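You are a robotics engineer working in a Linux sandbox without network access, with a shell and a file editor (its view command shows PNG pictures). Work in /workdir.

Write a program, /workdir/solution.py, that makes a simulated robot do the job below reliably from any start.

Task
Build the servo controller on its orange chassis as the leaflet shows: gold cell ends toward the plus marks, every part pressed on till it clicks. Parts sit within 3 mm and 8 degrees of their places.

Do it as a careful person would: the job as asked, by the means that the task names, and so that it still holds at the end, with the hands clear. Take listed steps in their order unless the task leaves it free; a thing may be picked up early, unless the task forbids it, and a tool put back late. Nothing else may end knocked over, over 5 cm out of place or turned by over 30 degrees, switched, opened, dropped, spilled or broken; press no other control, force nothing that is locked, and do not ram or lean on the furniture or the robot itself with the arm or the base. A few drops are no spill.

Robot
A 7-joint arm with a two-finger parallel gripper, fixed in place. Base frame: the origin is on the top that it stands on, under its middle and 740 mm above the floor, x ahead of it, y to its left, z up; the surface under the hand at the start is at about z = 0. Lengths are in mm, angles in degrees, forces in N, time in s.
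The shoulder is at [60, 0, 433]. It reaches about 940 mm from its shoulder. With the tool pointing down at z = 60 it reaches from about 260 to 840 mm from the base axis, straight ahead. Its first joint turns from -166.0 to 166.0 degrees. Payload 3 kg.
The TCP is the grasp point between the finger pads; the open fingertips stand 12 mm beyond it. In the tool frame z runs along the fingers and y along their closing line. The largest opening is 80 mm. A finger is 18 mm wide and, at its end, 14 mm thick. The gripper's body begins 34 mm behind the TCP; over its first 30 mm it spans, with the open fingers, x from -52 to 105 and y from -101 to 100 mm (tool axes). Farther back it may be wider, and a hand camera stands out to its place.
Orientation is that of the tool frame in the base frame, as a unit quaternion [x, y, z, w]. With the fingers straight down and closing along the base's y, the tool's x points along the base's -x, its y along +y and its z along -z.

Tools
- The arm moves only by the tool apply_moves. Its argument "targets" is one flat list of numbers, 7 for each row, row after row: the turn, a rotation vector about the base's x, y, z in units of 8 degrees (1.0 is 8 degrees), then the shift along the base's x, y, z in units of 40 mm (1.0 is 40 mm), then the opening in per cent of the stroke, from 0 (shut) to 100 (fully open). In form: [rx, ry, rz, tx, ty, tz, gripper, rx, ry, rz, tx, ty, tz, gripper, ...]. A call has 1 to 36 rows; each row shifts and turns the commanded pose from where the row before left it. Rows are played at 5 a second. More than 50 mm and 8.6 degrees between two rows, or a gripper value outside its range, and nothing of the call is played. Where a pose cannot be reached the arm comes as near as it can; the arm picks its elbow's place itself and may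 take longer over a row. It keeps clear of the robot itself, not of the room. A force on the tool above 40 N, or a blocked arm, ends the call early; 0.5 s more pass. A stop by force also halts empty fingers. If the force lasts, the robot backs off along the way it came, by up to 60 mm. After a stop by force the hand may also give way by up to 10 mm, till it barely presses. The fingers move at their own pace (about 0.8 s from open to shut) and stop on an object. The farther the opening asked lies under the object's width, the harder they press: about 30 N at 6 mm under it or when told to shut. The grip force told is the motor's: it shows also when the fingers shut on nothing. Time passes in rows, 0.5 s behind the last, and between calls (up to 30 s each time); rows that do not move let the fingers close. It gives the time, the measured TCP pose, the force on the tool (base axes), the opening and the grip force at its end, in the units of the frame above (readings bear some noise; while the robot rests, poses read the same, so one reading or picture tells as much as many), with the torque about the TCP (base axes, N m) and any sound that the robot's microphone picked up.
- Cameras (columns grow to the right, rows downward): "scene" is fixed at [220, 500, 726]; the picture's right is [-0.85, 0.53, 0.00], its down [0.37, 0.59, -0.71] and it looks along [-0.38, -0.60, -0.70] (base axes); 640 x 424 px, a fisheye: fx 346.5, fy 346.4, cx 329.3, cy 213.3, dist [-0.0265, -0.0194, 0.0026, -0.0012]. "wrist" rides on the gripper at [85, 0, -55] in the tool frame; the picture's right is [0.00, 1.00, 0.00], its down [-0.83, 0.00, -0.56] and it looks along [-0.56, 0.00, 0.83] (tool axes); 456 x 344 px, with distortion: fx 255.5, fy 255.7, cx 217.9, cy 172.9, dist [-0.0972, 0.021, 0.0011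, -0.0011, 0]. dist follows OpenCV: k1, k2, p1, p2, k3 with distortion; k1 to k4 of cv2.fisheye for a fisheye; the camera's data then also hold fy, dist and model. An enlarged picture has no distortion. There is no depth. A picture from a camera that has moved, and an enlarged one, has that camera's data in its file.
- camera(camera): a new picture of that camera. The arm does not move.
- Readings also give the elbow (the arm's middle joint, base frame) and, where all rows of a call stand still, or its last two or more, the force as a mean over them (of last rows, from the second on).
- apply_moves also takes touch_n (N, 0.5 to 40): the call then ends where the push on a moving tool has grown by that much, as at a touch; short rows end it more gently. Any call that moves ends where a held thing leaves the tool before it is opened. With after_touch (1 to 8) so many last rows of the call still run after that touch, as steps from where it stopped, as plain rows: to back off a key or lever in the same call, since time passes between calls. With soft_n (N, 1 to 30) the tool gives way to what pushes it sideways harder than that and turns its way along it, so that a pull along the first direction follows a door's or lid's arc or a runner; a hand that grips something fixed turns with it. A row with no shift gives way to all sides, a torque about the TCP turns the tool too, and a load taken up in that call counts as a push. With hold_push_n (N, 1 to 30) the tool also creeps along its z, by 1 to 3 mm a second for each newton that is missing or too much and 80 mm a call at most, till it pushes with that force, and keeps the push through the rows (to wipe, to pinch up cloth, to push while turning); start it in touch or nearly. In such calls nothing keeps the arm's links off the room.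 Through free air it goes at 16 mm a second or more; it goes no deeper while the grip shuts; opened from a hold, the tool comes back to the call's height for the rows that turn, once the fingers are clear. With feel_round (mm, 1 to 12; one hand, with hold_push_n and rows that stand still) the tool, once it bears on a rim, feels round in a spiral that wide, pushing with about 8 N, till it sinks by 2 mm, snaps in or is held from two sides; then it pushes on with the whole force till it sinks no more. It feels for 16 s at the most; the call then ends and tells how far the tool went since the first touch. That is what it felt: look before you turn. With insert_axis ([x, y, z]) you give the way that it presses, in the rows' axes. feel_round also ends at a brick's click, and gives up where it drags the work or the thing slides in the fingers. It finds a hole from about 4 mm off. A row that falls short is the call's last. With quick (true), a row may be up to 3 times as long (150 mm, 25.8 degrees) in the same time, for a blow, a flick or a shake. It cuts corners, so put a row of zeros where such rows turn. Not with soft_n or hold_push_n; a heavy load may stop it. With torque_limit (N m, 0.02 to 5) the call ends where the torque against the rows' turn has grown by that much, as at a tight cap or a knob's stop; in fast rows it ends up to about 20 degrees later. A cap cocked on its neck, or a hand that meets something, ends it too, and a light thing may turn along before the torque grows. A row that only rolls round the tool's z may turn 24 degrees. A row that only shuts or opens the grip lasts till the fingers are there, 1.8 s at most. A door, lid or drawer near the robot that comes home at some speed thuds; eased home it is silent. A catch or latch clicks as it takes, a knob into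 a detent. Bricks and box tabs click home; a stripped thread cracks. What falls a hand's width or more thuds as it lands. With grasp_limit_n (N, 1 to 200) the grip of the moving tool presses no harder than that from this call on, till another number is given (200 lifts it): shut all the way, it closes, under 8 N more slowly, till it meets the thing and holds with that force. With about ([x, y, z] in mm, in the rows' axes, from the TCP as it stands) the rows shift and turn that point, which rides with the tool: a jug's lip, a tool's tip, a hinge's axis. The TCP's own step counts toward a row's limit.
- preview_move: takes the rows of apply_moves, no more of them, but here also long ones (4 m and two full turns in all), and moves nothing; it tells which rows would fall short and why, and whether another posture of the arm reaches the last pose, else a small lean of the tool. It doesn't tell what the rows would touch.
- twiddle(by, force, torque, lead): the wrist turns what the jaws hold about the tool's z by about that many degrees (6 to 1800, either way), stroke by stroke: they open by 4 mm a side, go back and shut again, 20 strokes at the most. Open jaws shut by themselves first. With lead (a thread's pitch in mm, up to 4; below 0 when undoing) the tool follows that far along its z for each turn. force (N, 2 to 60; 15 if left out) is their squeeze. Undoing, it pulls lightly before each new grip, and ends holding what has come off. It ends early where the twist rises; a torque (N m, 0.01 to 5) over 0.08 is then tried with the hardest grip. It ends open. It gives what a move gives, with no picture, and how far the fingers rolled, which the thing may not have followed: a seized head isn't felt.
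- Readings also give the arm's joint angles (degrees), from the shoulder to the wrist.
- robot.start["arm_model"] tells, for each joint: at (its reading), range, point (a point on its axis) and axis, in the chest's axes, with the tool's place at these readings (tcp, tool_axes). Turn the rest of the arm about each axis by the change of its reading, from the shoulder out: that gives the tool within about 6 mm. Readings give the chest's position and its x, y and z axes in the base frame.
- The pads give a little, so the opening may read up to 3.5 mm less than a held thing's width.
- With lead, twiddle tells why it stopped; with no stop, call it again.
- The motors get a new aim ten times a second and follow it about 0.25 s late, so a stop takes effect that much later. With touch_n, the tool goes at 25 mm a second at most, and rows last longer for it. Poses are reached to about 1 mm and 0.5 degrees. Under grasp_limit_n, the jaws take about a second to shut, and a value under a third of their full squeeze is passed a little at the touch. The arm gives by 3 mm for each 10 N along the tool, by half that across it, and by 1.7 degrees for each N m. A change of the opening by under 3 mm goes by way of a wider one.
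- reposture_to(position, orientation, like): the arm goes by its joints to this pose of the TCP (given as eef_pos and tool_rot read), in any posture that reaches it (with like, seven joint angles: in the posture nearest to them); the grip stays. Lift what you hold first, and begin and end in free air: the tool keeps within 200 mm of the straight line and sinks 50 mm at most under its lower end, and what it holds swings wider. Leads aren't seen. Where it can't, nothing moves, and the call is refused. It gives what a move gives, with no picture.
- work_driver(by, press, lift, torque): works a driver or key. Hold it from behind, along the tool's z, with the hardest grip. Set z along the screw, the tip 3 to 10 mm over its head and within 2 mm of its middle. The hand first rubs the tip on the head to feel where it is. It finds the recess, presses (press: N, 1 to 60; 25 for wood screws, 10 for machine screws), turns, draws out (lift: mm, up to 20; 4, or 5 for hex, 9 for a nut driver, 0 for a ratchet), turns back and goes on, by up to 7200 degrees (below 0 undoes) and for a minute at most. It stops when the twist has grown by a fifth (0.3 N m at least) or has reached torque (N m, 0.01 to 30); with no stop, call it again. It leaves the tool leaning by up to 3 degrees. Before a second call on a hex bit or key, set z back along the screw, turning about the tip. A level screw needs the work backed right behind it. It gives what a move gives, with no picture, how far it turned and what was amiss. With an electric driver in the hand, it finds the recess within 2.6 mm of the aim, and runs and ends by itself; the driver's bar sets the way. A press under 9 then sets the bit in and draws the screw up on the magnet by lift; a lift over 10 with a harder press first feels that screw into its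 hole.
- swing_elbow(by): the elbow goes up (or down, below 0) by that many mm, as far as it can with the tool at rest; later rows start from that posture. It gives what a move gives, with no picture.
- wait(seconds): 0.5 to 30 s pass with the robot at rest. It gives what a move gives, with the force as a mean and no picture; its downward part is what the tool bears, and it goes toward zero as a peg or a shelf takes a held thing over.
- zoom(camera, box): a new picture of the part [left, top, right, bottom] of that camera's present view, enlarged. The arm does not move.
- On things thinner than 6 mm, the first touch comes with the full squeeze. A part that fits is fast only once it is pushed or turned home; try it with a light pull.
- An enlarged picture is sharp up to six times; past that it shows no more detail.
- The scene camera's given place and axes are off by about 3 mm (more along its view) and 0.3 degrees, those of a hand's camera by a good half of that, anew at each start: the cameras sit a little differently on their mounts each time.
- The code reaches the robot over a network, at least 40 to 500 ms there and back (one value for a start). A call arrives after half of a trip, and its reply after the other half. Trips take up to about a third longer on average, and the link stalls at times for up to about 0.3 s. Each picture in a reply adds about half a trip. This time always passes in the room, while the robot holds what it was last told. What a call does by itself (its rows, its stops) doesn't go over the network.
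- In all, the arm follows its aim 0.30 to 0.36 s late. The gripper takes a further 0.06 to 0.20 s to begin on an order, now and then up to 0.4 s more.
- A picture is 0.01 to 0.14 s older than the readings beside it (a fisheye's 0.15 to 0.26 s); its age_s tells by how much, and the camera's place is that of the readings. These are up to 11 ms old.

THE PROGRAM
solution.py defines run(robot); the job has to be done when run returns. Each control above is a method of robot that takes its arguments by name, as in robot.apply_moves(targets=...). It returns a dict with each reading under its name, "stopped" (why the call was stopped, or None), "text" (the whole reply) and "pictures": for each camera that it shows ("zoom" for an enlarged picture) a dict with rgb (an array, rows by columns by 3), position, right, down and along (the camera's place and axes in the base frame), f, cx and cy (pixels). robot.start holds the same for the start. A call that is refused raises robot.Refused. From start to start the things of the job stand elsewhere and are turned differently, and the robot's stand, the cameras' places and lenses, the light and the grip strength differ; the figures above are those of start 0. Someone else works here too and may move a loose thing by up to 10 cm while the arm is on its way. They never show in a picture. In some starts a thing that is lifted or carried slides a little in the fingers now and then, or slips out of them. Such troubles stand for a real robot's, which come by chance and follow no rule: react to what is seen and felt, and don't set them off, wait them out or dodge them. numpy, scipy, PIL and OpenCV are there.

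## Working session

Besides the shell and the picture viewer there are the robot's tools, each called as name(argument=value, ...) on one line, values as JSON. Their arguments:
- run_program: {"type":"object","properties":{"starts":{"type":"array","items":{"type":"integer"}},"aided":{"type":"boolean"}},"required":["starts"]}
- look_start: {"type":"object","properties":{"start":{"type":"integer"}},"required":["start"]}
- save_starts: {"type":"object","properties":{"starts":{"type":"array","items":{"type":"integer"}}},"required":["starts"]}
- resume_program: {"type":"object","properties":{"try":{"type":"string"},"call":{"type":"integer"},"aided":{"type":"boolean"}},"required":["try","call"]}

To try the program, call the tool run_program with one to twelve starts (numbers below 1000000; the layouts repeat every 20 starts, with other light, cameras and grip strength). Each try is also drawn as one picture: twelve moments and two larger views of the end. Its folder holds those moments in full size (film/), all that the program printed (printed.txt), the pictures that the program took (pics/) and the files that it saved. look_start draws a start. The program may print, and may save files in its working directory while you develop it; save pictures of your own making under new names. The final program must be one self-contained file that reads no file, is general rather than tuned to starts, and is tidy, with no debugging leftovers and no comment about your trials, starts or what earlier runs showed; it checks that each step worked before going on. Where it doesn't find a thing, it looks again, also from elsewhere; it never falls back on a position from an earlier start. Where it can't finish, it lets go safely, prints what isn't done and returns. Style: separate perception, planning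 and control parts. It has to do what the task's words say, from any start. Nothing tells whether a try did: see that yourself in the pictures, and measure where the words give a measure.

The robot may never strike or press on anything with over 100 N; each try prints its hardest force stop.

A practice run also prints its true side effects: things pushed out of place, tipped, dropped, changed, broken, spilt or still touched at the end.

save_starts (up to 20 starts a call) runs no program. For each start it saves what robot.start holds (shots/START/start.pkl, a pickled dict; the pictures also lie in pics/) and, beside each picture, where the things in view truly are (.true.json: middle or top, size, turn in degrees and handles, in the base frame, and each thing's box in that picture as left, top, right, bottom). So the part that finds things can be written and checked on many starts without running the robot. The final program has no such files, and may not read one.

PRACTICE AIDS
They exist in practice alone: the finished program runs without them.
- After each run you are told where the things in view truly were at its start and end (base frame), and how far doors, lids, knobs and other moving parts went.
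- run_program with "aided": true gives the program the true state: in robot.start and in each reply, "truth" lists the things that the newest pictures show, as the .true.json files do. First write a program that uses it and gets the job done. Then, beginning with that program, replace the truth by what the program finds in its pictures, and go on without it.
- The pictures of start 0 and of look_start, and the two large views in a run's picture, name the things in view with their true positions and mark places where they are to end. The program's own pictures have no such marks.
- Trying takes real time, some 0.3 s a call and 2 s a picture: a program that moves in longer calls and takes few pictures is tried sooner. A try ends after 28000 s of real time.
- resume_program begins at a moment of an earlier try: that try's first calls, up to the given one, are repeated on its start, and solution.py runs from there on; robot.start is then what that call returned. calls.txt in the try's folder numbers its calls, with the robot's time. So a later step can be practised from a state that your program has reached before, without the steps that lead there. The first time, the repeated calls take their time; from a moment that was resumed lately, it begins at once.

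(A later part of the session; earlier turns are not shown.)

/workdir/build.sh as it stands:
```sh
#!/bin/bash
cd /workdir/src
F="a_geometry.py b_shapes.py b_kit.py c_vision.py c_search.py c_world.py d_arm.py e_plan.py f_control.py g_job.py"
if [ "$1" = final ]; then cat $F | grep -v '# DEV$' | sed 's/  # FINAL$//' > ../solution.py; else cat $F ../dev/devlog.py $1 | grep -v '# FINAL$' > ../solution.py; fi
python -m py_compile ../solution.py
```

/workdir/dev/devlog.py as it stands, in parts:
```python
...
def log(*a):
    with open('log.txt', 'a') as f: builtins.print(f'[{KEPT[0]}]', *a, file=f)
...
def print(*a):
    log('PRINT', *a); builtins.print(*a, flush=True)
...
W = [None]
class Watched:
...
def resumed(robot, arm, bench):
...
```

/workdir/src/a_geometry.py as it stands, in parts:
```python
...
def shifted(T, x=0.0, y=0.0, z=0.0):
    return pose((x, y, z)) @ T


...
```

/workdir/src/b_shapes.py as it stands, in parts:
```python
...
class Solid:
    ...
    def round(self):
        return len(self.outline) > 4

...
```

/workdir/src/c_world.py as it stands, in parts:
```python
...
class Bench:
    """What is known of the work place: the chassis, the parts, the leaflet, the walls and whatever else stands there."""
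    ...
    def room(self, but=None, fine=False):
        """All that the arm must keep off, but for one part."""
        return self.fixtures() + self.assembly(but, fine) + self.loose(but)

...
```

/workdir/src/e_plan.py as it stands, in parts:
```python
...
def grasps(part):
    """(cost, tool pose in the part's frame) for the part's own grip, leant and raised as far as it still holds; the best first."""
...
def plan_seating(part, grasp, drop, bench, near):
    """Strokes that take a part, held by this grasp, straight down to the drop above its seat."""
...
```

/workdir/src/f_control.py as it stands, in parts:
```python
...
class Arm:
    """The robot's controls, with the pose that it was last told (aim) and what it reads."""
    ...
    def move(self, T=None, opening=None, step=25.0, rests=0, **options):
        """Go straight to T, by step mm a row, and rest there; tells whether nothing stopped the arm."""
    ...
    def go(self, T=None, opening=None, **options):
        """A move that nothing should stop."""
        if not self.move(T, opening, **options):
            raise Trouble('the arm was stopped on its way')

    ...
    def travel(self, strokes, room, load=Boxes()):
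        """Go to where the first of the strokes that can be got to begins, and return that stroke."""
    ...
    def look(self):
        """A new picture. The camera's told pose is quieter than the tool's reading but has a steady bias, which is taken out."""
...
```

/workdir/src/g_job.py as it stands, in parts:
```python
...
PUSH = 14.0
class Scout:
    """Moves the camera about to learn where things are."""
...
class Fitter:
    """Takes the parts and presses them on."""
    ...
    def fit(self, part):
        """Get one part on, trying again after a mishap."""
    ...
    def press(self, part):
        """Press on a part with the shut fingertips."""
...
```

run_program(starts=[42,45,46,47,48,49,50,51], aided=true)

```text
start 42: the program ran to its end; ended at 1258 s after 724 calls; force stops 0; side effects: none; picture: runs/035_start42/film.png
truly, at the start (base frame, mm): main board middle [416.0, 229.0, 26.0], turned -88.0 degrees; display module middle [407.0, -94.0, 9.0], turned -50.0 degrees; driver module middle [364.0, 110.0, 11.0], turned -164.0 degrees; relay middle [174.0, 218.0, 11.0], turned 125.0 degrees; fuse middle [416.0, 32.0, 10.0], turned -106.0 degrees; terminal block middle [257.0, 126.0, 10.0], turned -77.0 degrees; buzzer middle [220.0, 270.0, 9.0], turned -35.0 degrees; lithium cell middle [289.0, -206.0, 9.0], turned -83.0 degrees; lithium cell middle [144.0, -351.0, 9.0], turned 71.0 degrees; controller hood middle [379.0, -408.0, 29.0], turned -120.0 degrees; knob middle [371.0, -171.0, 9.0], turned -163.0 degrees; servo controller leaflet middle [596.0, -77.0, 133.0], turned -90.0 degrees; joint servo middle [282.0, 380.0, 16.0], turned 96.0 degrees
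truly, at the end (base frame, mm): main board middle [294.0, -50.0, 49.0], turned -90.0 degrees; display module middle [294.0, 10.0, 42.0], turned -90.0 degrees; driver module middle [294.0, -21.0, 43.0], turned -90.0 degrees; relay middle [294.0, -47.0, 44.0], turned 90.0 degrees; fuse middle [294.0, -69.0, 43.0], turned -90.0 degrees; terminal block middle [294.0, -91.0, 43.0], turned -90.0 degrees; controller hood middle [270.0, -50.0, 52.0], turned -90.0 degrees; knob middle [294.0, -117.0, 74.0], turned 101.0 degrees; cell rest middle [195.0, -230.0, 7.0], turned -90.0 degrees; servo controller leaflet middle [596.0, -77.0, 133.0], turned -90.0 degrees
Trouble with the hood: there is no clear way for the arm.
The servo controller is built.

start 45: the program ran to its end; ended at 961 s after 746 calls; force stops 0; side effects: none; picture: runs/035_start45/film.png
truly, at the start (base frame, mm): main board middle [438.0, 452.0, 26.0], turned -20.0 degrees; display module middle [360.0, 217.0, 9.0], turned 171.0 degrees; driver module middle [281.0, 365.0, 11.0], turned -160.0 degrees; relay middle [176.0, 409.0, 11.0], turned -68.0 degrees; fuse middle [316.0, 316.0, 10.0], turned 115.0 degrees; terminal block middle [437.0, 215.0, 10.0], turned 91.0 degrees; buzzer middle [148.0, 327.0, 9.0], turned -115.0 degrees; lithium cell middle [429.0, 36.0, 9.0], turned -153.0 degrees; controller hood middle [329.0, -241.0, 29.0], turned 14.0 degrees; knob middle [371.0, 93.0, 9.0], turned -108.0 degrees; joint servo middle [282.0, 580.0, 16.0], turned 96.0 degrees; index pin middle [195.0, 635.0, 33.0], turned -90.0 degrees; thumb nut middle [200.0, 565.0, 7.0], turned -90.0 degrees; joint servo middle [278.0, 645.0, 16.0], turned -84.0 degrees; counterweight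 middle [365.0, 625.0, 7.0], turned -90.0 degrees; pin stand middle [195.0, 635.0, 11.0], turned -90.0 degrees
truly, at the end (base frame, mm): main board middle [294.0, 150.0, 49.0], turned -90.0 degrees; display module middle [294.0, 210.0, 42.0], turned -90.0 degrees; driver module middle [294.0, 179.0, 43.0], turned -90.0 degrees; relay middle [294.0, 153.0, 44.0], turned -90.0 degrees; fuse middle [294.0, 131.0, 43.0], turned 90.0 degrees; terminal block middle [294.0, 109.0, 43.0], turned -90.0 degrees; controller hood middle [270.0, 150.0, 52.0], turned -90.0 degrees; knob middle [294.0, 83.0, 74.0], turned 180.0 degrees; cell rest middle [195.0, -30.0, 7.0], turned -90.0 degrees; servo controller leaflet middle [595.0, 161.0, 133.0], turned -91.0 degrees
The servo controller is built.

start 46: the program ran to its end; ended at 138 s after 162 calls; force stops 0; side effects: none; picture: runs/035_start46/film.png
truly, at the start (base frame, mm): main board middle [431.0, 469.0, 26.0], turned -74.0 degrees; display module middle [216.0, 440.0, 9.0], turned 162.0 degrees; driver module middle [323.0, 461.0, 11.0], turned 90.0 degrees; relay middle [330.0, 399.0, 11.0], turned -95.0 degrees; terminal block middle [365.0, 129.0, 10.0], turned 160.0 degrees; buzzer middle [234.0, 543.0, 9.0], turned 86.0 degrees; lithium cell middle [240.0, -15.0, 9.0], turned 25.0 degrees; lithium cell middle [390.0, 296.0, 9.0], turned -69.0 degrees; controller hood middle [383.0, -44.0, 29.0], turned -78.0 degrees; knob middle [236.0, -97.0, 9.0], turned 50.0 degrees; servo controller leaflet middle [595.0, 306.0, 133.0], turned -90.0 degrees; cell rest middle [195.0, 70.0, 7.0], turned -90.0 degrees
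truly, at the end (base frame, mm): main board middle [431.0, 469.0, 26.0], turned -74.0 degrees; display module middle [216.0, 440.0, 9.0], turned 162.0 degrees; driver module middle [323.0, 461.0, 11.0], turned 90.0 degrees; relay middle [330.0, 399.0, 11.0], turned -95.0 degrees; fuse middle [257.0, 617.0, 10.0], turned 91.0 degrees; terminal block middle [365.0, 129.0, 10.0], turned 160.0 degrees; buzzer middle [234.0, 543.0, 9.0], turned 86.0 degrees; lithium cell middle [240.0, -15.0, 9.0], turned 25.0 degrees; lithium cell middle [390.0, 296.0, 9.0], turned -69.0 degrees; controller hood middle [383.0, -44.0, 29.0], turned -78.0 degrees; knob middle [236.0, -97.0, 9.0], turned 50.0 degrees
Could not look at [ 119. -335.]: there is no clear way for the arm
Could not look at [  13. -500.]: there is no clear way for the arm
Trouble with the main board: the hand cannot get to its seat.
Trouble with the main board: the hand cannot get to its seat.
Trouble with the main board: the hand cannot get to its seat.
Trouble with the main board: the hand cannot get to its seat.
Giving up: the main board would not go on.
Not fitted: main board, display module, driver module, relay, fuse, terminal block, buzzer, first cell, second cell, hood, knob.

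start 47: the program ran to its end; ended at 1471 s after 901 calls; force stops 0; side effects: none; picture: runs/035_start47/film.png
truly, at the start (base frame, mm): main board middle [215.0, 298.0, 26.0], turned 31.0 degrees; display module middle [161.0, 90.0, 9.0], turned -137.0 degrees; driver module middle [266.0, 132.0, 11.0], turned 168.0 degrees; relay middle [372.0, 271.0, 11.0], turned -107.0 degrees; terminal block middle [296.0, 223.0, 10.0], turned 132.0 degrees; lithium cell middle [590.0, -61.0, 9.0], turned 165.0 degrees; lithium cell middle [350.0, -133.0, 13.0], turned 150.0 degrees; controller hood middle [597.0, -267.0, 29.0], turned 153.0 degrees; knob middle [507.0, 38.0, 9.0], turned -23.0 degrees; servo controller leaflet middle [591.0, 237.0, 133.0], turned -45.0 degrees; joint servo middle [72.0, 327.0, 16.0], turned 141.0 degrees; counterweight middle [99.0, 417.0, 7.0], turned -45.0 degrees; joint servo middle [23.0, 370.0, 16.0], turned -39.0 degrees
truly, at the end (base frame, mm): main board middle [385.0, 31.0, 50.0], turned -45.0 degrees; display module middle [342.0, 73.0, 43.0], turned 135.0 degrees; driver module middle [364.0, 51.0, 44.0], turned 135.0 degrees; relay middle [382.0, 33.0, 45.0], turned 135.0 degrees; fuse middle [398.0, 17.0, 44.0], turned -45.0 degrees; terminal block middle [413.0, 2.0, 44.0], turned 135.0 degrees; controller hood middle [368.0, 14.0, 52.0], turned -45.0 degrees; knob middle [432.0, -17.0, 75.0], turned -66.0 degrees; cell rest middle [338.0, -154.0, 7.0], turned -30.0 degrees; servo controller leaflet middle [591.0, 237.0, 133.0], turned -45.0 degrees
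truly, parts that move: lower arm link turns from -20 (shut) to 40 (open) degrees: 25 at the start, 25 to 25 on the way, 25 at the end; forearm link turns from -30 (shut) to 45 (open) degrees: 25 at the start, 25 to 25 on the way, 25 at the end; arm turret turns from -135 (shut) to 45 (open) degrees: -90 at the start, -90 to -90 on the way, -90 at the end
Trouble with the knob: it did not click.
Trouble with the knob: it did not click.
Trouble with the knob: it did not click.
Trouble with the knob: it did not click.
Giving up: the knob would not go on.
Not fitted: knob.

start 48: the program ran to its end; ended at 1063 s after 712 calls; force stops 0; side effects: none; picture: runs/035_start48/film.png
truly, at the start (base frame, mm): main board middle [400.0, 363.0, 26.0], turned -99.0 degrees; display module middle [368.0, 211.0, 9.0], turned 99.0 degrees; driver module middle [248.0, 417.0, 11.0], turned -125.0 degrees; relay middle [90.0, 366.0, 11.0], turned -115.0 degrees; fuse middle [526.0, 439.0, 10.0], turned -12.0 degrees; terminal block middle [413.0, 240.0, 10.0], turned 88.0 degrees; buzzer middle [166.0, 435.0, 9.0], turned -29.0 degrees; lithium cell middle [283.0, -28.0, 9.0], turned -82.0 degrees; lithium cell middle [188.0, -141.0, 9.0], turned 74.0 degrees; controller hood middle [428.0, -140.0, 29.0], turned 172.0 degrees; knob middle [442.0, 34.0, 9.0], turned -48.0 degrees; thumb nut middle [200.0, 565.0, 7.0], turned -90.0 degrees; index pin middle [195.0, 635.0, 33.0], turned -90.0 degrees; joint servo middle [282.0, 580.0, 16.0], turned 96.0 degrees; pin stand middle [195.0, 635.0, 11.0], turned -90.0 degrees
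truly, at the end (base frame, mm): main board middle [294.0, 150.0, 49.0], turned -90.0 degrees; display module middle [294.0, 210.0, 42.0], turned 90.0 degrees; driver module middle [294.0, 179.0, 43.0], turned -90.0 degrees; relay middle [294.0, 153.0, 44.0], turned -90.0 degrees; fuse middle [294.0, 131.0, 43.0], turned 90.0 degrees; terminal block middle [294.0, 109.0, 43.0], turned 90.0 degrees; controller hood middle [270.0, 150.0, 52.0], turned -90.0 degrees; knob middle [294.0, 83.0, 74.0], turned -121.0 degrees; cell rest middle [195.0, -30.0, 7.0], turned -90.0 degrees; servo controller leaflet middle [587.0, 171.0, 133.0], turned -92.0 degrees
truly, parts that move: forearm link turns from -30 (shut) to 45 (open) degrees: 25 at the start, 25 to 25 on the way, 25 at the end
The servo controller is built.

start 49: the program ran to its end; ended at 953 s after 535 calls; force stops 0; side effects: none; picture: runs/035_start49/film.png
truly, at the start (base frame, mm): main board middle [593.0, 6.0, 26.0], turned -141.0 degrees; display module middle [313.0, 199.0, 9.0], turned -154.0 degrees; driver module middle [535.0, 123.0, 11.0], turned 77.0 degrees; relay middle [474.0, -162.0, 11.0], turned 158.0 degrees; fuse middle [387.0, 16.0, 10.0], turned 125.0 degrees; terminal block middle [466.0, -37.0, 10.0], turned -8.0 degrees; buzzer middle [288.0, 124.0, 9.0], turned 138.0 degrees; lithium cell middle [366.0, -217.0, 9.0], turned 16.0 degrees; controller hood middle [175.0, -302.0, 29.0], turned -136.0 degrees; knob middle [288.0, -339.0, 9.0], turned 23.0 degrees; servo controller leaflet middle [535.0, -310.0, 133.0], turned -136.0 degrees
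truly, at the end (base frame, mm): main board middle [314.0, -102.0, 49.0], turned -135.0 degrees; display module middle [356.0, -60.0, 42.0], turned -135.0 degrees; driver module middle [334.0, -82.0, 43.0], turned -135.0 degrees; relay middle [316.0, -100.0, 44.0], turned 45.0 degrees; fuse middle [300.0, -116.0, 43.0], turned -135.0 degrees; terminal block middle [285.0, -131.0, 43.0], turned -135.0 degrees; buzzer middle [288.0, 124.0, 9.0], turned 138.0 degrees; lithium cell middle [366.0, -217.0, 9.0], turned 16.0 degrees; controller hood middle [175.0, -302.0, 29.0], turned -136.0 degrees; servo controller leaflet middle [535.0, -310.0, 133.0], turned -136.0 degrees
truly, parts that move: lower arm link turns from -20 (shut) to 40 (open) degrees: 25 at the start, 25 to 25 on the way, 25 at the end
Trouble with the terminal block: it did not click.
Trouble with the terminal block: it did not click.
The terminal block is not where it was.
Giving up: the terminal block would not go on.
Not fitted: terminal block, buzzer, first cell, second cell, hood, knob.

start 50: the program ran to its end; ended at 916 s after 676 calls; force stops 0; side effects: none; picture: runs/035_start50/film.png
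truly, at the start (base frame, mm): main board middle [214.0, 331.0, 26.0], turned 165.0 degrees; display module middle [424.0, 202.0, 9.0], turned -79.0 degrees; driver module middle [365.0, -16.0, 11.0], turned -76.0 degrees; relay middle [344.0, 231.0, 11.0], turned -50.0 degrees; fuse middle [237.0, 196.0, 10.0], turned -13.0 degrees; terminal block middle [405.0, 47.0, 10.0], turned -168.0 degrees; buzzer middle [433.0, 90.0, 9.0], turned 89.0 degrees; lithium cell middle [408.0, -81.0, 9.0], turned 171.0 degrees; controller hood middle [373.0, -251.0, 29.0], turned 63.0 degrees; servo controller leaflet middle [586.0, 50.0, 133.0], turned -90.0 degrees
truly, at the end (base frame, mm): main board middle [294.0, 50.0, 49.0], turned -90.0 degrees; display module middle [294.0, 110.0, 42.0], turned -90.0 degrees; driver module middle [294.0, 79.0, 43.0], turned 90.0 degrees; relay middle [294.0, 53.0, 44.0], turned 90.0 degrees; fuse middle [294.0, 31.0, 43.0], turned 90.0 degrees; terminal block middle [294.0, 9.0, 43.0], turned 90.0 degrees; buzzer middle [384.0, 76.0, 8.0], turned -110.0 degrees; lithium cell middle [98.0, -180.0, 9.0], turned -31.0 degrees; lithium cell middle [408.0, -81.0, 9.0], turned 171.0 degrees; controller hood middle [373.0, -251.0, 29.0], turned 63.0 degrees; knob middle [199.0, -242.0, 9.0], turned 147.0 degrees; servo controller leaflet middle [586.0, 50.0, 133.0], turned -90.0 degrees; cell rest middle [195.0, -130.0, 7.0], turned -90.0 degrees
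truly, parts that move: arm turret turns from -135 (shut) to 45 (open) degrees: -90 at the start, -90 to -90 on the way, -90 at the end; lower arm link turns from -20 (shut) to 40 (open) degrees: 25 at the start, 25 to 25 on the way, 25 at the end; forearm link turns from -30 (shut) to 45 (open) degrees: 25 at the start, 25 to 25 on the way, 25 at the end
Trouble with the buzzer: the arm was stopped: the held thing left the tool; the commanded pose is now the measured one.
The buzzer has slipped out of the fingers.
Could not look at [193. 205.]: there is no clear way for the arm
Could not look at [ -2. 273.]: there is no clear way for the arm
Could not look at [501. 614.]: there is no clear way for the arm
Giving up: the buzzer would not go on.
Not fitted: buzzer, first cell, second cell, hood, knob.

start 51: the program ran to its end; ended at 1017 s after 707 calls; force stops 0; side effects: none; picture: runs/035_start51/film.png
truly, at the start (base frame, mm): main board middle [412.0, -173.0, 26.0], turned 59.0 degrees; display module middle [695.0, 46.0, 9.0], turned 14.0 degrees; driver module middle [394.0, 220.0, 11.0], turned -88.0 degrees; relay middle [321.0, 222.0, 11.0], turned 20.0 degrees; fuse middle [569.0, 1.0, 10.0], turned 75.0 degrees; terminal block middle [478.0, 134.0, 10.0], turned 6.0 degrees; buzzer middle [507.0, 94.0, 9.0], turned 105.0 degrees; lithium cell middle [98.0, -255.0, 9.0], turned 118.0 degrees; lithium cell middle [281.0, -145.0, 9.0], turned -129.0 degrees; controller hood middle [209.0, -363.0, 29.0], turned -142.0 degrees; knob middle [175.0, -219.0, 9.0], turned -160.0 degrees; servo controller leaflet middle [591.0, -238.0, 133.0], turned -135.0 degrees
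truly, at the end (base frame, mm): main board middle [385.0, -31.0, 49.0], turned -135.0 degrees; display module middle [427.0, 11.0, 42.0], turned 45.0 degrees; driver module middle [405.0, -11.0, 43.0], turned -135.0 degrees; relay middle [387.0, -29.0, 44.0], turned 45.0 degrees; fuse middle [371.0, -45.0, 43.0], turned 45.0 degrees; terminal block middle [356.0, -60.0, 43.0], turned 45.0 degrees; controller hood middle [368.0, -14.0, 52.0], turned -135.0 degrees; knob middle [337.0, -79.0, 74.0], turned 60.0 degrees; cell rest middle [187.0, -88.0, 7.0], turned -135.0 degrees; servo controller leaflet middle [591.0, -238.0, 133.0], turned -135.0 degrees
truly, parts that move: arm turret turns from -135 (shut) to 45 (open) degrees: -90 at the start, -90 to -90 on the way, -90 at the end
The servo controller is built.
```

```bash
cd /workdir; cat > brief.sh <<'E'
#!/bin/bash
# only the unusual lines of a run
for r in "$@"; do echo "#### $r"; grep -v -E '\]  hover 0\.[6-9]|\]   z .* 0\.[6-9][0-9]?$|\]  seat |plus|REFUSED|\] DEV|call [0-9]+ (None stopped in row [0-9]+: the force on the tool changed|snap )|\]   in  |force before|\]   press .* 1$|\]   shut.* 0\.[6-9][0-9]? |found .* 0\.[7-9][0-9]? |^  |   hold|\] chassis|park at' runs/$r/log.txt | cut -c1-${W:-170} | awk '/\] == /{printf "%s ", $3"@"$NF; p=1; next} /\]   touch/{printf "t "; p=1; next} {if(p)print ""; p=0; print}' | head -${N:-30}; echo; done
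E
./brief.sh 035_start42 035_start45 035_start46 035_start48 035_start50 035_start51; sed -n '/== knob/,$p' runs/035_start47/log.txt | cut -c1-200 | grep -v REFUSED | head -40;  sed -n '/== terminal/,$p' runs/035_start49/log.txt | cut -c1-200 | grep -v REFUSED | head -30
```

```text
#### 035_start42
main@87 display@137 driver@184 relay@231 fuse@302 t terminal@355 buzzer@403 t t t first@468 second@544 hood@593 
[134] PRINT Trouble with the hood: there is no clear way for the arm.
knob@670 
[146] PRINT The servo controller is built.

#### 035_start45
main@100 display@150 t t driver@199 relay@248 t t t t t t t fuse@335 t terminal@388 t t buzzer@469 first@516 second@564 hood@639 t knob@682 
[143]   z [ 0.4 -0.  -0.9] 0.29
[149]   shut 16.5 [ 0.3 -0.2 -0.5] [-0.3 -0.1  0. ] [0. 0. 0.] 0.0 T[ 0.1 -0.3 -0.9] yaw 0.0 tilt 0 in tool [-0.3 -0.1 17.1] 179.8
[149] PRINT The servo controller is built.

#### 035_start46
[3] PRINT Could not look at [ 119. -335.]: there is no clear way for the arm
[84] found main board 0.68 [434.2 462.4] -73 T[-3.2  6.6  0.5] yaw -0.6 tilt 0
[84] found display module 0.62 [215.3 435.1] 162 T[0.7 4.9 0.7] yaw -0.3 tilt 0
main@117 
[84] PRINT Could not look at [  13. -500.]: there is no clear way for the arm
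[86]   seek ['fuse', 'buzzer'] []
[93]   seek ['fuse', 'buzzer'] []
[110]   seek ['fuse', 'buzzer'] [(0.42, array([332.3, 385.6,   0. ]))]
[116]   seek ['fuse', 'buzzer'] [(0.42, array([332.3, 385.6,   0. ])), (0.82, array([234.9, 543.2,   0. ])), (0.81, array([257.6, 618. ,   0. ]))]
[116] PRINT Trouble with the main board: the hand cannot get to its seat.
[116] PRINT Trouble with the main board: the hand cannot get to its seat.
[116] PRINT Trouble with the main board: the hand cannot get to its seat.
[116] PRINT Trouble with the main board: the hand cannot get to its seat.
[116] PRINT Giving up: the main board would not go on.
[116] PRINT Not fitted: main board, display module, driver module, relay, fuse, terminal block, buzzer, first cell, second cell, hood, knob.

#### 035_start48
[57] found main board 0.69 [401.9 365.3] -98 T[-1.9 -2.3  0.5] yaw -1.3 tilt 0
main@91 display@140 driver@211 relay@261 t t t fuse@320 terminal@393 t buzzer@448 first@494 second@542 hood@615 knob@665 
[141] PRINT The servo controller is built.

#### 035_start50
main@106 
[80]   seek ['main board'] []
[84]   seek ['main board'] []
[87]   seek ['main board'] [(0.47, array([226.9, 326.4,  -0. ]))]
[89]   seek ['main board'] [(0.73, array([217.6, 329.8,   0. ]))]
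display@172 driver@240 t t relay@322 t fuse@374 terminal@445 t t t buzzer@510 
[149]     call 527 thud the held thing left the tool; the commanded pose is now the measured one [0.4 0.3 0.3]
[149] PRINT Trouble with the buzzer: the arm was stopped: the held thing left the tool; the commanded pose is now the measured one.
[149] PRINT The buzzer has slipped out of the fingers.
[150] TRUTH [316.   81.9 128.3] [('main board', [294.0, 50.0, 49.0], 0, [23.0, 75.0]), ('display module', [294.0, 110.0, 42.0], 0, [33.0, 50.0]), ('driver module', [294.0
[155]   seek ['buzzer'] [(0.51, array([381.3,  74.7,   0. ]))]
[161]   seek ['buzzer'] [(0.51, array([381.3,  74.7,   0. ]))]
[163]   seek ['buzzer'] [(0.51, array([381.3,  74.7,   0. ]))]
[165]   seek ['buzzer'] [(0.51, array([381.3,  74.7,   0. ]))]
[170]   seek ['buzzer'] [(0.61, array([385.3,  71.1,   0. ]))]
[184]   seek ['buzzer'] [(0.61, array([385.3,  71.1,   0. ])), (0.42, array([196.6, 518.4,   0. ])), (0.43, array([273.4, 540.2,   0. ]))]
[189]   seek ['buzzer'] [(0.61, array([385.3,  71.1,   0. ])), (0.42, array([196.6, 518.4,   0. ])), (0.43, array([273.4, 540.2,   0. ]))]
[193]   seek ['buzzer'] [(0.61, array([385.3,  71.1,   0. ])), (0.42, array([196.6, 518.4,   0. ])), (0.43, array([273.4, 540.2,   0. ]))]
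[198]   seek ['buzzer'] [(0.61, array([385.3,  71.1,   0. ])), (0.42, array([196.6, 518.4,   0. ])), (0.43, array([273.4, 540.2,   0. ])), (0.4, array([501.3, 614.5,   0.
[204]   seek ['buzzer'] [(0.61, array([385.3,  71.1,   0. ])), (0.42, array([196.6, 518.4,   0. ])), (0.43, array([273.4, 540.2,   0. ])), (0.4, array([501.3, 614.5,   0.
[209]   seek ['buzzer'] [(0.61, array([385.3,  71.1,   0. ])), (0.42, array([196.6, 518.4,   0. ])), (0.43, array([273.4, 540.2,   0. ])), (0.4, array([501.3, 614.5,   0.
[217]   seek ['buzzer'] [(0.61, array([385.3,  71.1,   0. ])), (0.42, array([196.6, 518.4,   0. ])), (0.43, array([273.4, 540.2,   0. ])), (0.4, array([501.3, 614.5,   0.
[228]   seek ['buzzer'] [(0.61, array([385.3,  71.1,   0. ])), (0.42, array([196.6, 518.4,   0. ])), (0.43, array([273.4, 540.2,   0. ])), (0.4, array([501.3, 614.5,   0.
[228] PRINT Could not look at [193. 205.]: there is no clear way for the arm
[228] PRINT Could not look at [ -2. 273.]: there is no clear way for the arm
[233]   seek ['buzzer'] [(0.61, array([385.3,  71.1,   0. ])), (0.42, array([196.6, 518.4,   0. ])), (0.43, array([273.4, 540.2,   0. ])), (0.4, array([501.3, 614.5,   0.
[235]   seek ['buzzer'] [(0.61, array([385.3,  71.1,   0. ])), (0.42, array([196.6, 518.4,   0. ])), (0.43, array([273.4, 540.2,   0. ])), (0.41, array([492.5, 614.5,   0
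[236]   seek ['buzzer'] [(0.61, array([385.3,  71.1,   0. ])), (0.42, array([196.6, 518.4,   0. ])), (0.43, array([273.4, 540.2,   0. ])), (0.41, array([492.5, 614.5,   0
[236] PRINT Could not look at [501. 614.]: there is no clear way for the arm
[240]   z [-2.8  0.7 -3.8] 0.59

#### 035_start51
main@70 display@142 driver@210 relay@256 fuse@301 terminal@346 t t t t t buzzer@420 first@465 second@541 hood@613 knob@663 
[128] PRINT The servo controller is built.

[134] == knob  cpu 51 call 648
[136]  hover 0.91 32 33 [ -18.   33.   20.  133.  -39.   28. -184.] T[-0.3  0.3  0.6] yaw 0.0 tilt 0
[138]   z [ 0.1  0.1 -0. ] 0.66
[140]   shut 16.6 [-0.3  1.1 -0.2] [-0.3 -0.3  0. ] [0. 0. 0.] 0.64 T[ 1.3 -0.2 -1. ] yaw 0.0 tilt 0 in tool [-0.1  0.1 17.2] 45.5
[140]  seat 4 [ -32.   13.   27.  153.  -25.   26. -184.] centred by [-0.   0.1  0. ]
[140]   in    [-1.7  0.  -5.9] [-0.8 -0.7 -0.4]
[140]     call 691 snap, pop None [-0.2 -0.   1. ]
[140]    force before/after 1.6 [-0.2 -0.   1. ] z 3.9
[140]   press knob [ 0.6 -0.3  0.8] [-0.3 -0.7 15. ] 1
[140] PRINT Trouble with the knob: it did not click.
[142]  hover 0.77 18 33 [-29.  12.  20. 159. -24.  11. -53.] T[0.  0.4 0.8] yaw 0.0 tilt 0
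[144]   z [-0.  -0.2  0.4] 0.74
[146]   shut 17.1 [ 0.5  0.1 -0.2] [-0.   0.6  0. ] [0. 0. 0.] 0.79 T[ 0.5 -0.3 -0.3] yaw 0.0 tilt 0 in tool [-0.3  0.1 16. ] -89.9
[146]     call 715 pop None [-0.7  0.2  0.7]
[146]  seat 1 [-33.  12.  24. 159. -27.  11. -51.] centred by [-0.   0.1  0. ]
[146]     call 731 snap None [-0.2 -0.   1.3]
[146]    force before/after 0.9 [-0.2 -0.   1.3] z -0.3
[146]   in    [-0.3 -0.1 -6.2] [ 0.1  0.2 -1.3]
[146]   press knob [0.9 0.1 0.6] [-2.1 -0.6 15.5] 2
[146]   press hood [ 0.1 -0.4  0.6] [-0.6 -3.  18.4] 2
[146] PRINT Trouble with the knob: it did not click.
[148]  hover 0.76 29 33 [-28.  12.  20. 159. -21.  11.  35.] T[0.  0.4 1.8] yaw 0.0 tilt 0
[150]   z [-0.9  0.3  1.4] 0.72
[152]   shut 17.1 [-0.4 -0.1 -0. ] [0.6 0.1 0. ] [0. 0. 0.] 0.75 T[ 0.6 -0.1 -0.4] yaw -0.0 tilt 0 in tool [-1.   0.  16.2] 180.0
[152]     call 781 pop, pop, pop None [ 0.5  0.3 -0.1]
[152]  seat 0 [-30.  12.  22. 159. -24.  11.  37.] centred by [-0.  0.  0.]
[152]   in    [-0.6 -0.6 -6.1] [0.2 0.5 0.2]
[152]     call 808 snap None [1.2 0.4 1.9]
[152]    force before/after 1.2 [1.2 0.4 1.9] z 4.2
[152]   press knob [0.4 0.5 0.6] [-1.8  0.4 15.6] 3
[152]     call 824 snap None [ 0.1 -0.1  1.9]
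[152]    force before/after -0.7 [ 0.1 -0.1  1.9] z 3.4
[152]   press hood [ 0.2 -0.3  0.4] [-1.  -0.5 15.2] 4
[152] PRINT Trouble with the knob: it did not click.
[154]  hover 0.73 13 33 [  19.   22.  -24.  138. -157.  -13. -182.] T[0.  0.4 1.8] yaw 0.0 tilt 0
[156]   z [-1.2  0.4  1.7] 0.69
[158]   shut 16.9 [ 0.1  0.7 -0.1] [-0.1 -0.2  0. ] [0. 0. 0.] 0.85 T[-0.1 -0.1 -0. ] yaw 0.0 tilt 0 in tool [ 0.8  0.1 17.3] -179.8
[158]     call 845 pop, pop None [-0.3 -0.5 -0.9]
[158] DEV [  19.9   23.3  -27.3  136.7 -149.8  -14.7 -191. ] [  16.6   23.   -21.9  135.5 -159.1  -14.5 -180.5]
[158]  seat 2 [  17.   23.  -22.  136. -159.  -14. -180.] centred by [0.  0.1 0. ]
[82] == terminal block  cpu 22 call 342
[84]  hover 0.93 12 37 [   3.   26.   -4.  149.   21.    4. -194.] T[-1.3  0.2  0.3] yaw -0.6 tilt 0
[86]   z [ 0.  -0.  -0.1] 0.85
[88]   shut 21.1 [ 0.2 -0.4 -0.2] [-0.7  0.4  0. ] [0. 0. 0.] 0.76 T[ 0.8 -0.1 -0.6] yaw -0.7 tilt 0 in tool [-1.1  0.2 19.6] -0.0
[88]  seat 12 [ -45.   20.   30.  158.  112.  -11. -174.] centred by [0.  0.2 0. ]
[88]   touch [-0.7 -0.4 -5. ] [-0.9 -0.2 -2. ]
[88]   touch [-0.8 -0.4 -3.3] [-3.8  0.6 -2.6]
[88]   in    [-1.   0.5 -2.3] [-1.9 -2.8 -1.6]
[88]     call 400 snap, pop None [0.5 0.7 3.2]
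[88]    force before/after 2.1 [0.5 0.7 3.2] z 3.8
[88]   press terminal block [-0.1 -0.3  0.7] [ 0.1  1.1 16.9] 1
[88] PRINT Trouble with the terminal block: it did not click.
[90]  hover 0.53 10 37 [ -47.   21.   32.  158.  112.  -12. -174.] T[ 0.2 -0.1  0.6] yaw 0.1 tilt 0
[92]   z [-0.6  0.2  0.7] 0.48
[94]  hover 0.7 9 37 [ -44.   20.   30.  159.  112.  -11. -172.] T[ 3.1 -3.6  0.6] yaw 0.0 tilt 0
[96]   z [-0.4 -0.4  0.6] 0.61
[98]   shut 20.9 [0.2 0.2 0.1] [0.4 0.  0. ] [0. 0. 0.] 0.29 T[ 0.1  0.4 -0. ] yaw -0.4 tilt 0 in tool [-0.  -0.3 20.1] 0.1
[98]     call 432 pop None [ 0.1  0.4 -0.3]
[98]  seat 5 [ -45.   21.   30.  156.  118.  -12. -180.] centred by [-0.  -0.3  0. ]
[98]   in    [-0.  -0.4 -2.1] [ 0.1  0.1 -0.1]
[98] DEV [ -40.5   21.    24.8  155.2  122.4  -10.3 -185. ] [ -42.1   20.6   27.8  157.6  112.8  -10.5 -173.9]
[98]     call 462 snap None [-0.2 -0.1  0.5]
[98]    force before/after 0.7 [-0.2 -0.1  0.5] z 3.8
[98]   press terminal block [-0.1 -0.1  0.6] [-0.3 -1.2 15.6] 2
[98]   press fuse [ 0.2 -0.1  1.2] [-0.3  1.  16.2] 2
[98]   press relay [-0.2 -0.3  1.1] [-0.5  1.3 16.3] 2
[98]   press driver module [0.4 0.2 0.5] [-0.5  1.4 16.2] 2
[98]   press display module [ 0.5 -0.3  0.9] [-0.9  2.  16.4] 2
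[98] PRINT Trouble with the terminal block: it did not click.
[100]  hover 0.5 9 37 [ -46.   20.   31.  158.  113.  -12. -175.] T[ 0.2 -0.1  0.6] yaw 0.1 tilt 0
```

```bash
cd /workdir; cat > dev/exp4.py <<'E'
def heights(arm):
    arm.look(); return [(t['name'][:6], t['centre'][2], t['foot_top_z'], t['tilt']) for t in W[0].truth if t['foot_top_z'][0] > 15]
def run(robot):
    global RESUME
    print(robot.start['text'])
    RESUME = ('035_start49', 342)
    robot = Watched(robot); arm = Arm(robot)
    arm, bench = resumed(robot, arm, Bench((0, 0), (0, 0, 0))); arm.opening = 0
    F = Fitter(arm, bench, Scout(arm, bench))
    arm.go(shifted(arm.aim, z=60)); arm.move(opening=80, rests=3)
    print(heights(arm))
    t = bench.parts[5]; t.place = bench.chassis @ t.seat; t.fitted = True
    b = bench.parts[0]; b.top = (8, 23, 9); arm.clicks = arm.pops = 0
    F.press(b); print(arm.clicks, arm.pops); arm.move(opening=80, rests=3)
    print(heights(arm))
E
./build.sh ../dev/exp4.py
```

```text
(no output)
```

resume_program(try="035_start49", call=400, aided=true)

```text
start 49: the program ran to its end; ended at 738 s after 19 calls; force stops 0; side effects: none; picture: runs/036_start49/film.png
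truly, at the start (base frame, mm): main board middle [593.0, 6.0, 26.0], turned -141.0 degrees; display module middle [313.0, 199.0, 9.0], turned -154.0 degrees; driver module middle [535.0, 123.0, 11.0], turned 77.0 degrees; relay middle [474.0, -162.0, 11.0], turned 158.0 degrees; fuse middle [387.0, 16.0, 10.0], turned 125.0 degrees; terminal block middle [466.0, -37.0, 10.0], turned -8.0 degrees; buzzer middle [288.0, 124.0, 9.0], turned 138.0 degrees; lithium cell middle [366.0, -217.0, 9.0], turned 16.0 degrees; controller hood middle [175.0, -302.0, 29.0], turned -136.0 degrees; knob middle [288.0, -339.0, 9.0], turned 23.0 degrees; servo controller leaflet middle [535.0, -310.0, 133.0], turned -136.0 degrees
truly, at the end (base frame, mm): main board middle [314.0, -102.0, 49.0], turned -135.0 degrees; display module middle [356.0, -59.0, 42.0], turned -135.0 degrees; driver module middle [334.0, -81.0, 43.0], turned -135.0 degrees; relay middle [316.0, -100.0, 45.0], turned 45.0 degrees; fuse middle [301.0, -115.0, 43.0], turned -135.0 degrees; terminal block middle [285.0, -131.0, 43.0], turned -135.0 degrees; buzzer middle [288.0, 124.0, 9.0], turned 138.0 degrees; lithium cell middle [366.0, -217.0, 9.0], turned 16.0 degrees; controller hood middle [175.0, -302.0, 29.0], turned -136.0 degrees; knob middle [288.0, -339.0, 9.0], turned 23.0 degrees; servo controller leaflet middle [535.0, -310.0, 133.0], turned -136.0 degrees; joint servo middle [610.0, 211.0, 16.0], turned 51.0 degrees; thumb nut middle [541.0, 258.0, 7.0], turned -135.0 degrees
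truly, parts that move: lower arm link turns from -20 (shut) to 40 (open) degrees: 25 at the start, 25 to 25 on the way, 25 at the end
t: 699.8
eef_pos: [284.7, -130.4, 65.3]
tool_rot: [-0.382, 0.924, -0.002, 0.001]
wrist_force: [-0.4, -0.3, 1.8]
mean force: [-0.03, 0.33, 1.54]
ft_torque: [0.03, 0.02, -0.01]
gripper_width: 0.0
grasp_force: 27.7
joint angles: [-6.7, 31.7, -6.6, 151.0, 128.1, 4.3, -185.4]
elbow: [293.0, -35.6, 659.7]
joints allow a turn about the tool's z of: [350.0, -80.0]
chest position: [-0.0, -0.3, 433.0]
chest axes: [[1.0, 0.0, 0.0], [0.0, 1.0, 0.0], [0.0, 0.0, 1.0]]
heard: snap
[('main b', 49.0, [23.0, 75.0], 0), ('displa', 42.0, [33.0, 50.0], 0), ('driver', 43.0, [33.0, 54.0], 0), ('relay', 45.0, [34.0, 56.0], 0), ('fuse', 43.0, [33.0, 53.0], 0), ('termin', 43.0, [33.0, 53.0], 0)]
0 0
[('main b', 49.0, [23.0, 75.0], 0), ('displa', 42.0, [33.0, 50.0], 0), ('driver', 43.0, [33.0, 54.0], 0), ('relay', 45.0, [34.0, 56.0], 0), ('fuse', 43.0, [33.0, 53.0], 0), ('termin', 43.0, [33.0, 53.0], 0)]
```

```bash
cd /workdir; cat > dev/exp4.py <<'E'
def heights(arm):
    arm.move(opening=80, rests=3); arm.look(); return [(t['name'][:6], t['centre'][2], t['foot_top_z']) for t in W[0].truth if t['foot_top_z'][0] > 15]
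def run(robot):
    global RESUME, PUSH
    RESUME = ('035_start48', 665)
    robot = Watched(robot); arm = Arm(robot)
    arm, bench = resumed(robot, arm, Bench((0, 0), (0, 0, 0))); arm.clicks = arm.pops = 0
    F = Fitter(arm, bench, Scout(arm, bench))
    b, knob = bench.parts[0], bench.parts[-1]
    knob_place = knob.place
    def pull():
        knob.place = bench.chassis @ knob.seat
        s = arm.travel(plan_seating(knob, grasps(knob)[0][1], 1, bench, arm.posture), bench.room())
        knob.place = knob_place
        arm.go(shifted(s.poses[-1], z=20), 20); arm.go(shifted(s.poses[-1], z=-3), step=5)
        arm.move(opening=0, rests=3, grasp_limit_n=6); arm.move(rests=3, grasp_limit_n=200)
        arm.clicks = arm.pops = 0
        for i in range(14):
            arm.move(shifted(arm.aim, z=0.5), rests=2); print(' pull', arm.force, arm.pops, arm.clicks)
            if arm.pops: break
        arm.move(opening=20, rests=2); arm.go(s.poses[0]); print('pulled', arm.clicks, arm.pops, heights(arm))
        return s
    s = pull()
    arm.go(opening=0); arm.go(shifted(s.poses[-1], z=10)); 
    for i in range(18):
        arm.move(shifted(arm.aim, z=-0.9), rests=2); print(' push', round(arm.tool[2, 3] - 12, 1), arm.force, arm.pops, arm.clicks)
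        if arm.clicks or arm.force[2] > 28: break
    arm.go(s.poses[0]); print('pushed', heights(arm))
    pull(); PUSH = 28; arm.clicks, arm.pops = 0, 1; globals()['TRIES'] = 1
    try: F.fit(knob)
    except Trouble as t: print(t)
    print(arm.clicks, arm.pops, heights(arm))
E
./build.sh ../dev/exp4.py
```

```text
(no output)
```

resume_program(try="035_start48", call=665, aided=true)

```text
start 48: the program ran to its end; ended at 1123 s after 88 calls; force stops 0; side effects: none; picture: runs/037_start48/film.png
truly, at the start (base frame, mm): main board middle [400.0, 363.0, 26.0], turned -99.0 degrees; display module middle [368.0, 211.0, 9.0], turned 99.0 degrees; driver module middle [248.0, 417.0, 11.0], turned -125.0 degrees; relay middle [90.0, 366.0, 11.0], turned -115.0 degrees; fuse middle [526.0, 439.0, 10.0], turned -12.0 degrees; terminal block middle [413.0, 240.0, 10.0], turned 88.0 degrees; buzzer middle [166.0, 435.0, 9.0], turned -29.0 degrees; lithium cell middle [283.0, -28.0, 9.0], turned -82.0 degrees; lithium cell middle [188.0, -141.0, 9.0], turned 74.0 degrees; controller hood middle [428.0, -140.0, 29.0], turned 172.0 degrees; knob middle [442.0, 34.0, 9.0], turned -48.0 degrees; thumb nut middle [200.0, 565.0, 7.0], turned -90.0 degrees; index pin middle [195.0, 635.0, 33.0], turned -90.0 degrees; joint servo middle [282.0, 580.0, 16.0], turned 96.0 degrees; pin stand middle [195.0, 635.0, 11.0], turned -90.0 degrees
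truly, at the end (base frame, mm): main board middle [294.0, 150.0, 49.0], turned -90.0 degrees; display module middle [294.0, 210.0, 42.0], turned 90.0 degrees; driver module middle [294.0, 179.0, 43.0], turned -90.0 degrees; relay middle [294.0, 153.0, 44.0], turned -90.0 degrees; fuse middle [294.0, 131.0, 44.0], turned 90.0 degrees; terminal block middle [294.0, 109.0, 43.0], turned 90.0 degrees; controller hood middle [270.0, 150.0, 52.0], turned -90.0 degrees; knob middle [294.0, 83.0, 74.0], turned -123.0 degrees; cell rest middle [195.0, -30.0, 7.0], turned -90.0 degrees; servo controller leaflet middle [587.0, 171.0, 133.0], turned -92.0 degrees
truly, parts that move: forearm link turns from -30 (shut) to 45 (open) degrees: 25 at the start, 25 to 25 on the way, 25 at the end
 pull [-2.7  0.4  0.3] 0 0
 pull [-2.8  0.2 -0.1] 0 0
 pull [-2.8  0.4  0.5] 0 0
 pull [-2.8  0.1  0.1] 0 0
 pull [-1.2 -0.3  0.2] 1 0
pulled 0 1 [('main b', 50.0, [24.0, 76.0]), ('displa', 43.0, [34.0, 52.0]), ('driver', 44.0, [34.0, 55.0]), ('relay', 45.0, [34.0, 56.0]), ('fuse', 45.0, [35.0, 55.0]), ('termin', 44.0, [34.0, 54.0]), ('buzzer', 32.0, [23.0, 42.0]), ('lithiu', 36.0, [27.0, 45.0]), ('lithiu', 38.0, [29.0, 47.0]), ('contro', 52.0, [23.0, 81.0])]
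 push 79.6 [ 0.1 -0.2 -0.1] 1 0
 push 78.6 [ 0.2 -0.   0. ] 1 0
 push 77.6 [0.1 0.  0.2] 1 0
 push 77.6 [-0.1 -0.   0.1] 1 0
 push 76.0 [ 0.1 -0.5  1.3] 1 0
 push 75.4 [ 0.7 -0.4  3.8] 1 1
pushed [('main b', 49.0, [23.0, 75.0]), ('displa', 42.0, [33.0, 50.0]), ('driver', 43.0, [33.0, 54.0]), ('relay', 44.0, [33.0, 55.0]), ('fuse', 44.0, [34.0, 54.0]), ('termin', 43.0, [33.0, 53.0]), ('buzzer', 32.0, [23.0, 42.0]), ('lithiu', 36.0, [27.0, 45.0]), ('lithiu', 38.0, [29.0, 47.0]), ('contro', 52.0, [23.0, 81.0])]
 pull [0.  0.1 0.4] 0 0
 pull [-2.8 -1.3  0.5] 0 0
 pull [-3.  -1.3  0.4] 0 0
 pull [-0.4  0.1 -0.7] 1 0
pulled 0 1 [('main b', 50.0, [24.0, 76.0]), ('displa', 43.0, [34.0, 52.0]), ('driver', 44.0, [34.0, 55.0]), ('relay', 45.0, [34.0, 56.0]), ('fuse', 45.0, [35.0, 55.0]), ('termin', 44.0, [34.0, 54.0]), ('buzzer', 32.0, [23.0, 42.0]), ('lithiu', 36.0, [27.0, 45.0]), ('lithiu', 38.0, [29.0, 47.0]), ('contro', 52.0, [23.0, 81.0])]
0 0 [('main b', 49.0, [23.0, 75.0]), ('displa', 42.0, [33.0, 50.0]), ('driver', 43.0, [33.0, 54.0]), ('relay', 44.0, [33.0, 55.0]), ('fuse', 44.0, [34.0, 54.0]), ('termin', 43.0, [33.0, 53.0]), ('buzzer', 32.0, [23.0, 42.0]), ('lithiu', 36.0, [27.0, 45.0]), ('lithiu', 38.0, [29.0, 47.0]), ('contro', 52.0, [23.0, 81.0]), ('knob', 74.0, [65.0, 82.0])]
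```

```bash
cd /workdir; grep -v PRINT runs/037_start48/log.txt | cut -c1-160 | tail -14; grep -h -E 'pop' runs/0*/log.txt runs/0*/printed.txt | grep call | cut -c1-120 | sort | uniq | head -30
```

```text
[135]     call 675 pop None [-1.2 -0.3  0.2]
[136]     call 687 snap None [ 0.7 -0.4  3.8]
[137]     call 700 pop None [-0.4  0.1 -0.7]
[140]  hover 0.92 15 33 [ 20.  27.  -5. 151.  43.   3. -26.] T[ 0.2 -0.6  0.6] yaw 0.0 tilt 0
[142]   z [-0.1 -0.2  0.9] 0.92
[144]   shut 16.9 [-0.8  0.3  0.5] [-0.1 -0.1  0. ] [0. 0. 0.] 0.95 T[-0.   0.2 -0.4] yaw 0.0 tilt 0 in tool [-0.8 -0.1 16.7] 179.9
[144]  seat 11 [-12.  18.  45. 156. 132. -17. -34.] centred by [-0.  -0.1  0. ]
[144]   in    [-0.8  0.2 -6.1] [ 0.2  0.3 -0.2]
[144]     call 750 snap, snap None [0.4 0.5 1.2]
[144]    force before/after 1.7 [0.4 0.5 1.2] z 3.3
[144]   press knob [0.3 1.  0.3] [0.4 0.5 1.2] 2
[135]     call 675 pop None [-1.2 -0.3  0.2]
[137]     call 700 pop None [-0.4  0.1 -0.7]
[140]     call 691 snap, pop None [-0.2 -0.   1. ]
[146]     call 715 pop None [-0.7  0.2  0.7]
[152]     call 781 pop, pop, pop None [ 0.5  0.3 -0.1]
[154]     call 760 pop None [-1.1  1.1  0.4]
[158]     call 339 pop None [-1.9  1.   0. ]
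[158]     call 845 pop, pop None [-0.3 -0.5 -0.9]
[159]     call 335 pop None [-1.5 -0.3  0.3]
[159]     call 368 pop None [-1.8 -1.  15.1]
[164]     call 489 pop None [-0.8  0.2  0.2]
[247]     call 714 snap, pop None [-4.3 -1.7  4.2]
[247]     call 720 pop, pop, pop None [-0.1  0.1 -0.5]
[88]     call 400 snap, pop None [0.5 0.7 3.2]
[98]     call 432 pop None [ 0.1  0.4 -0.3]
```

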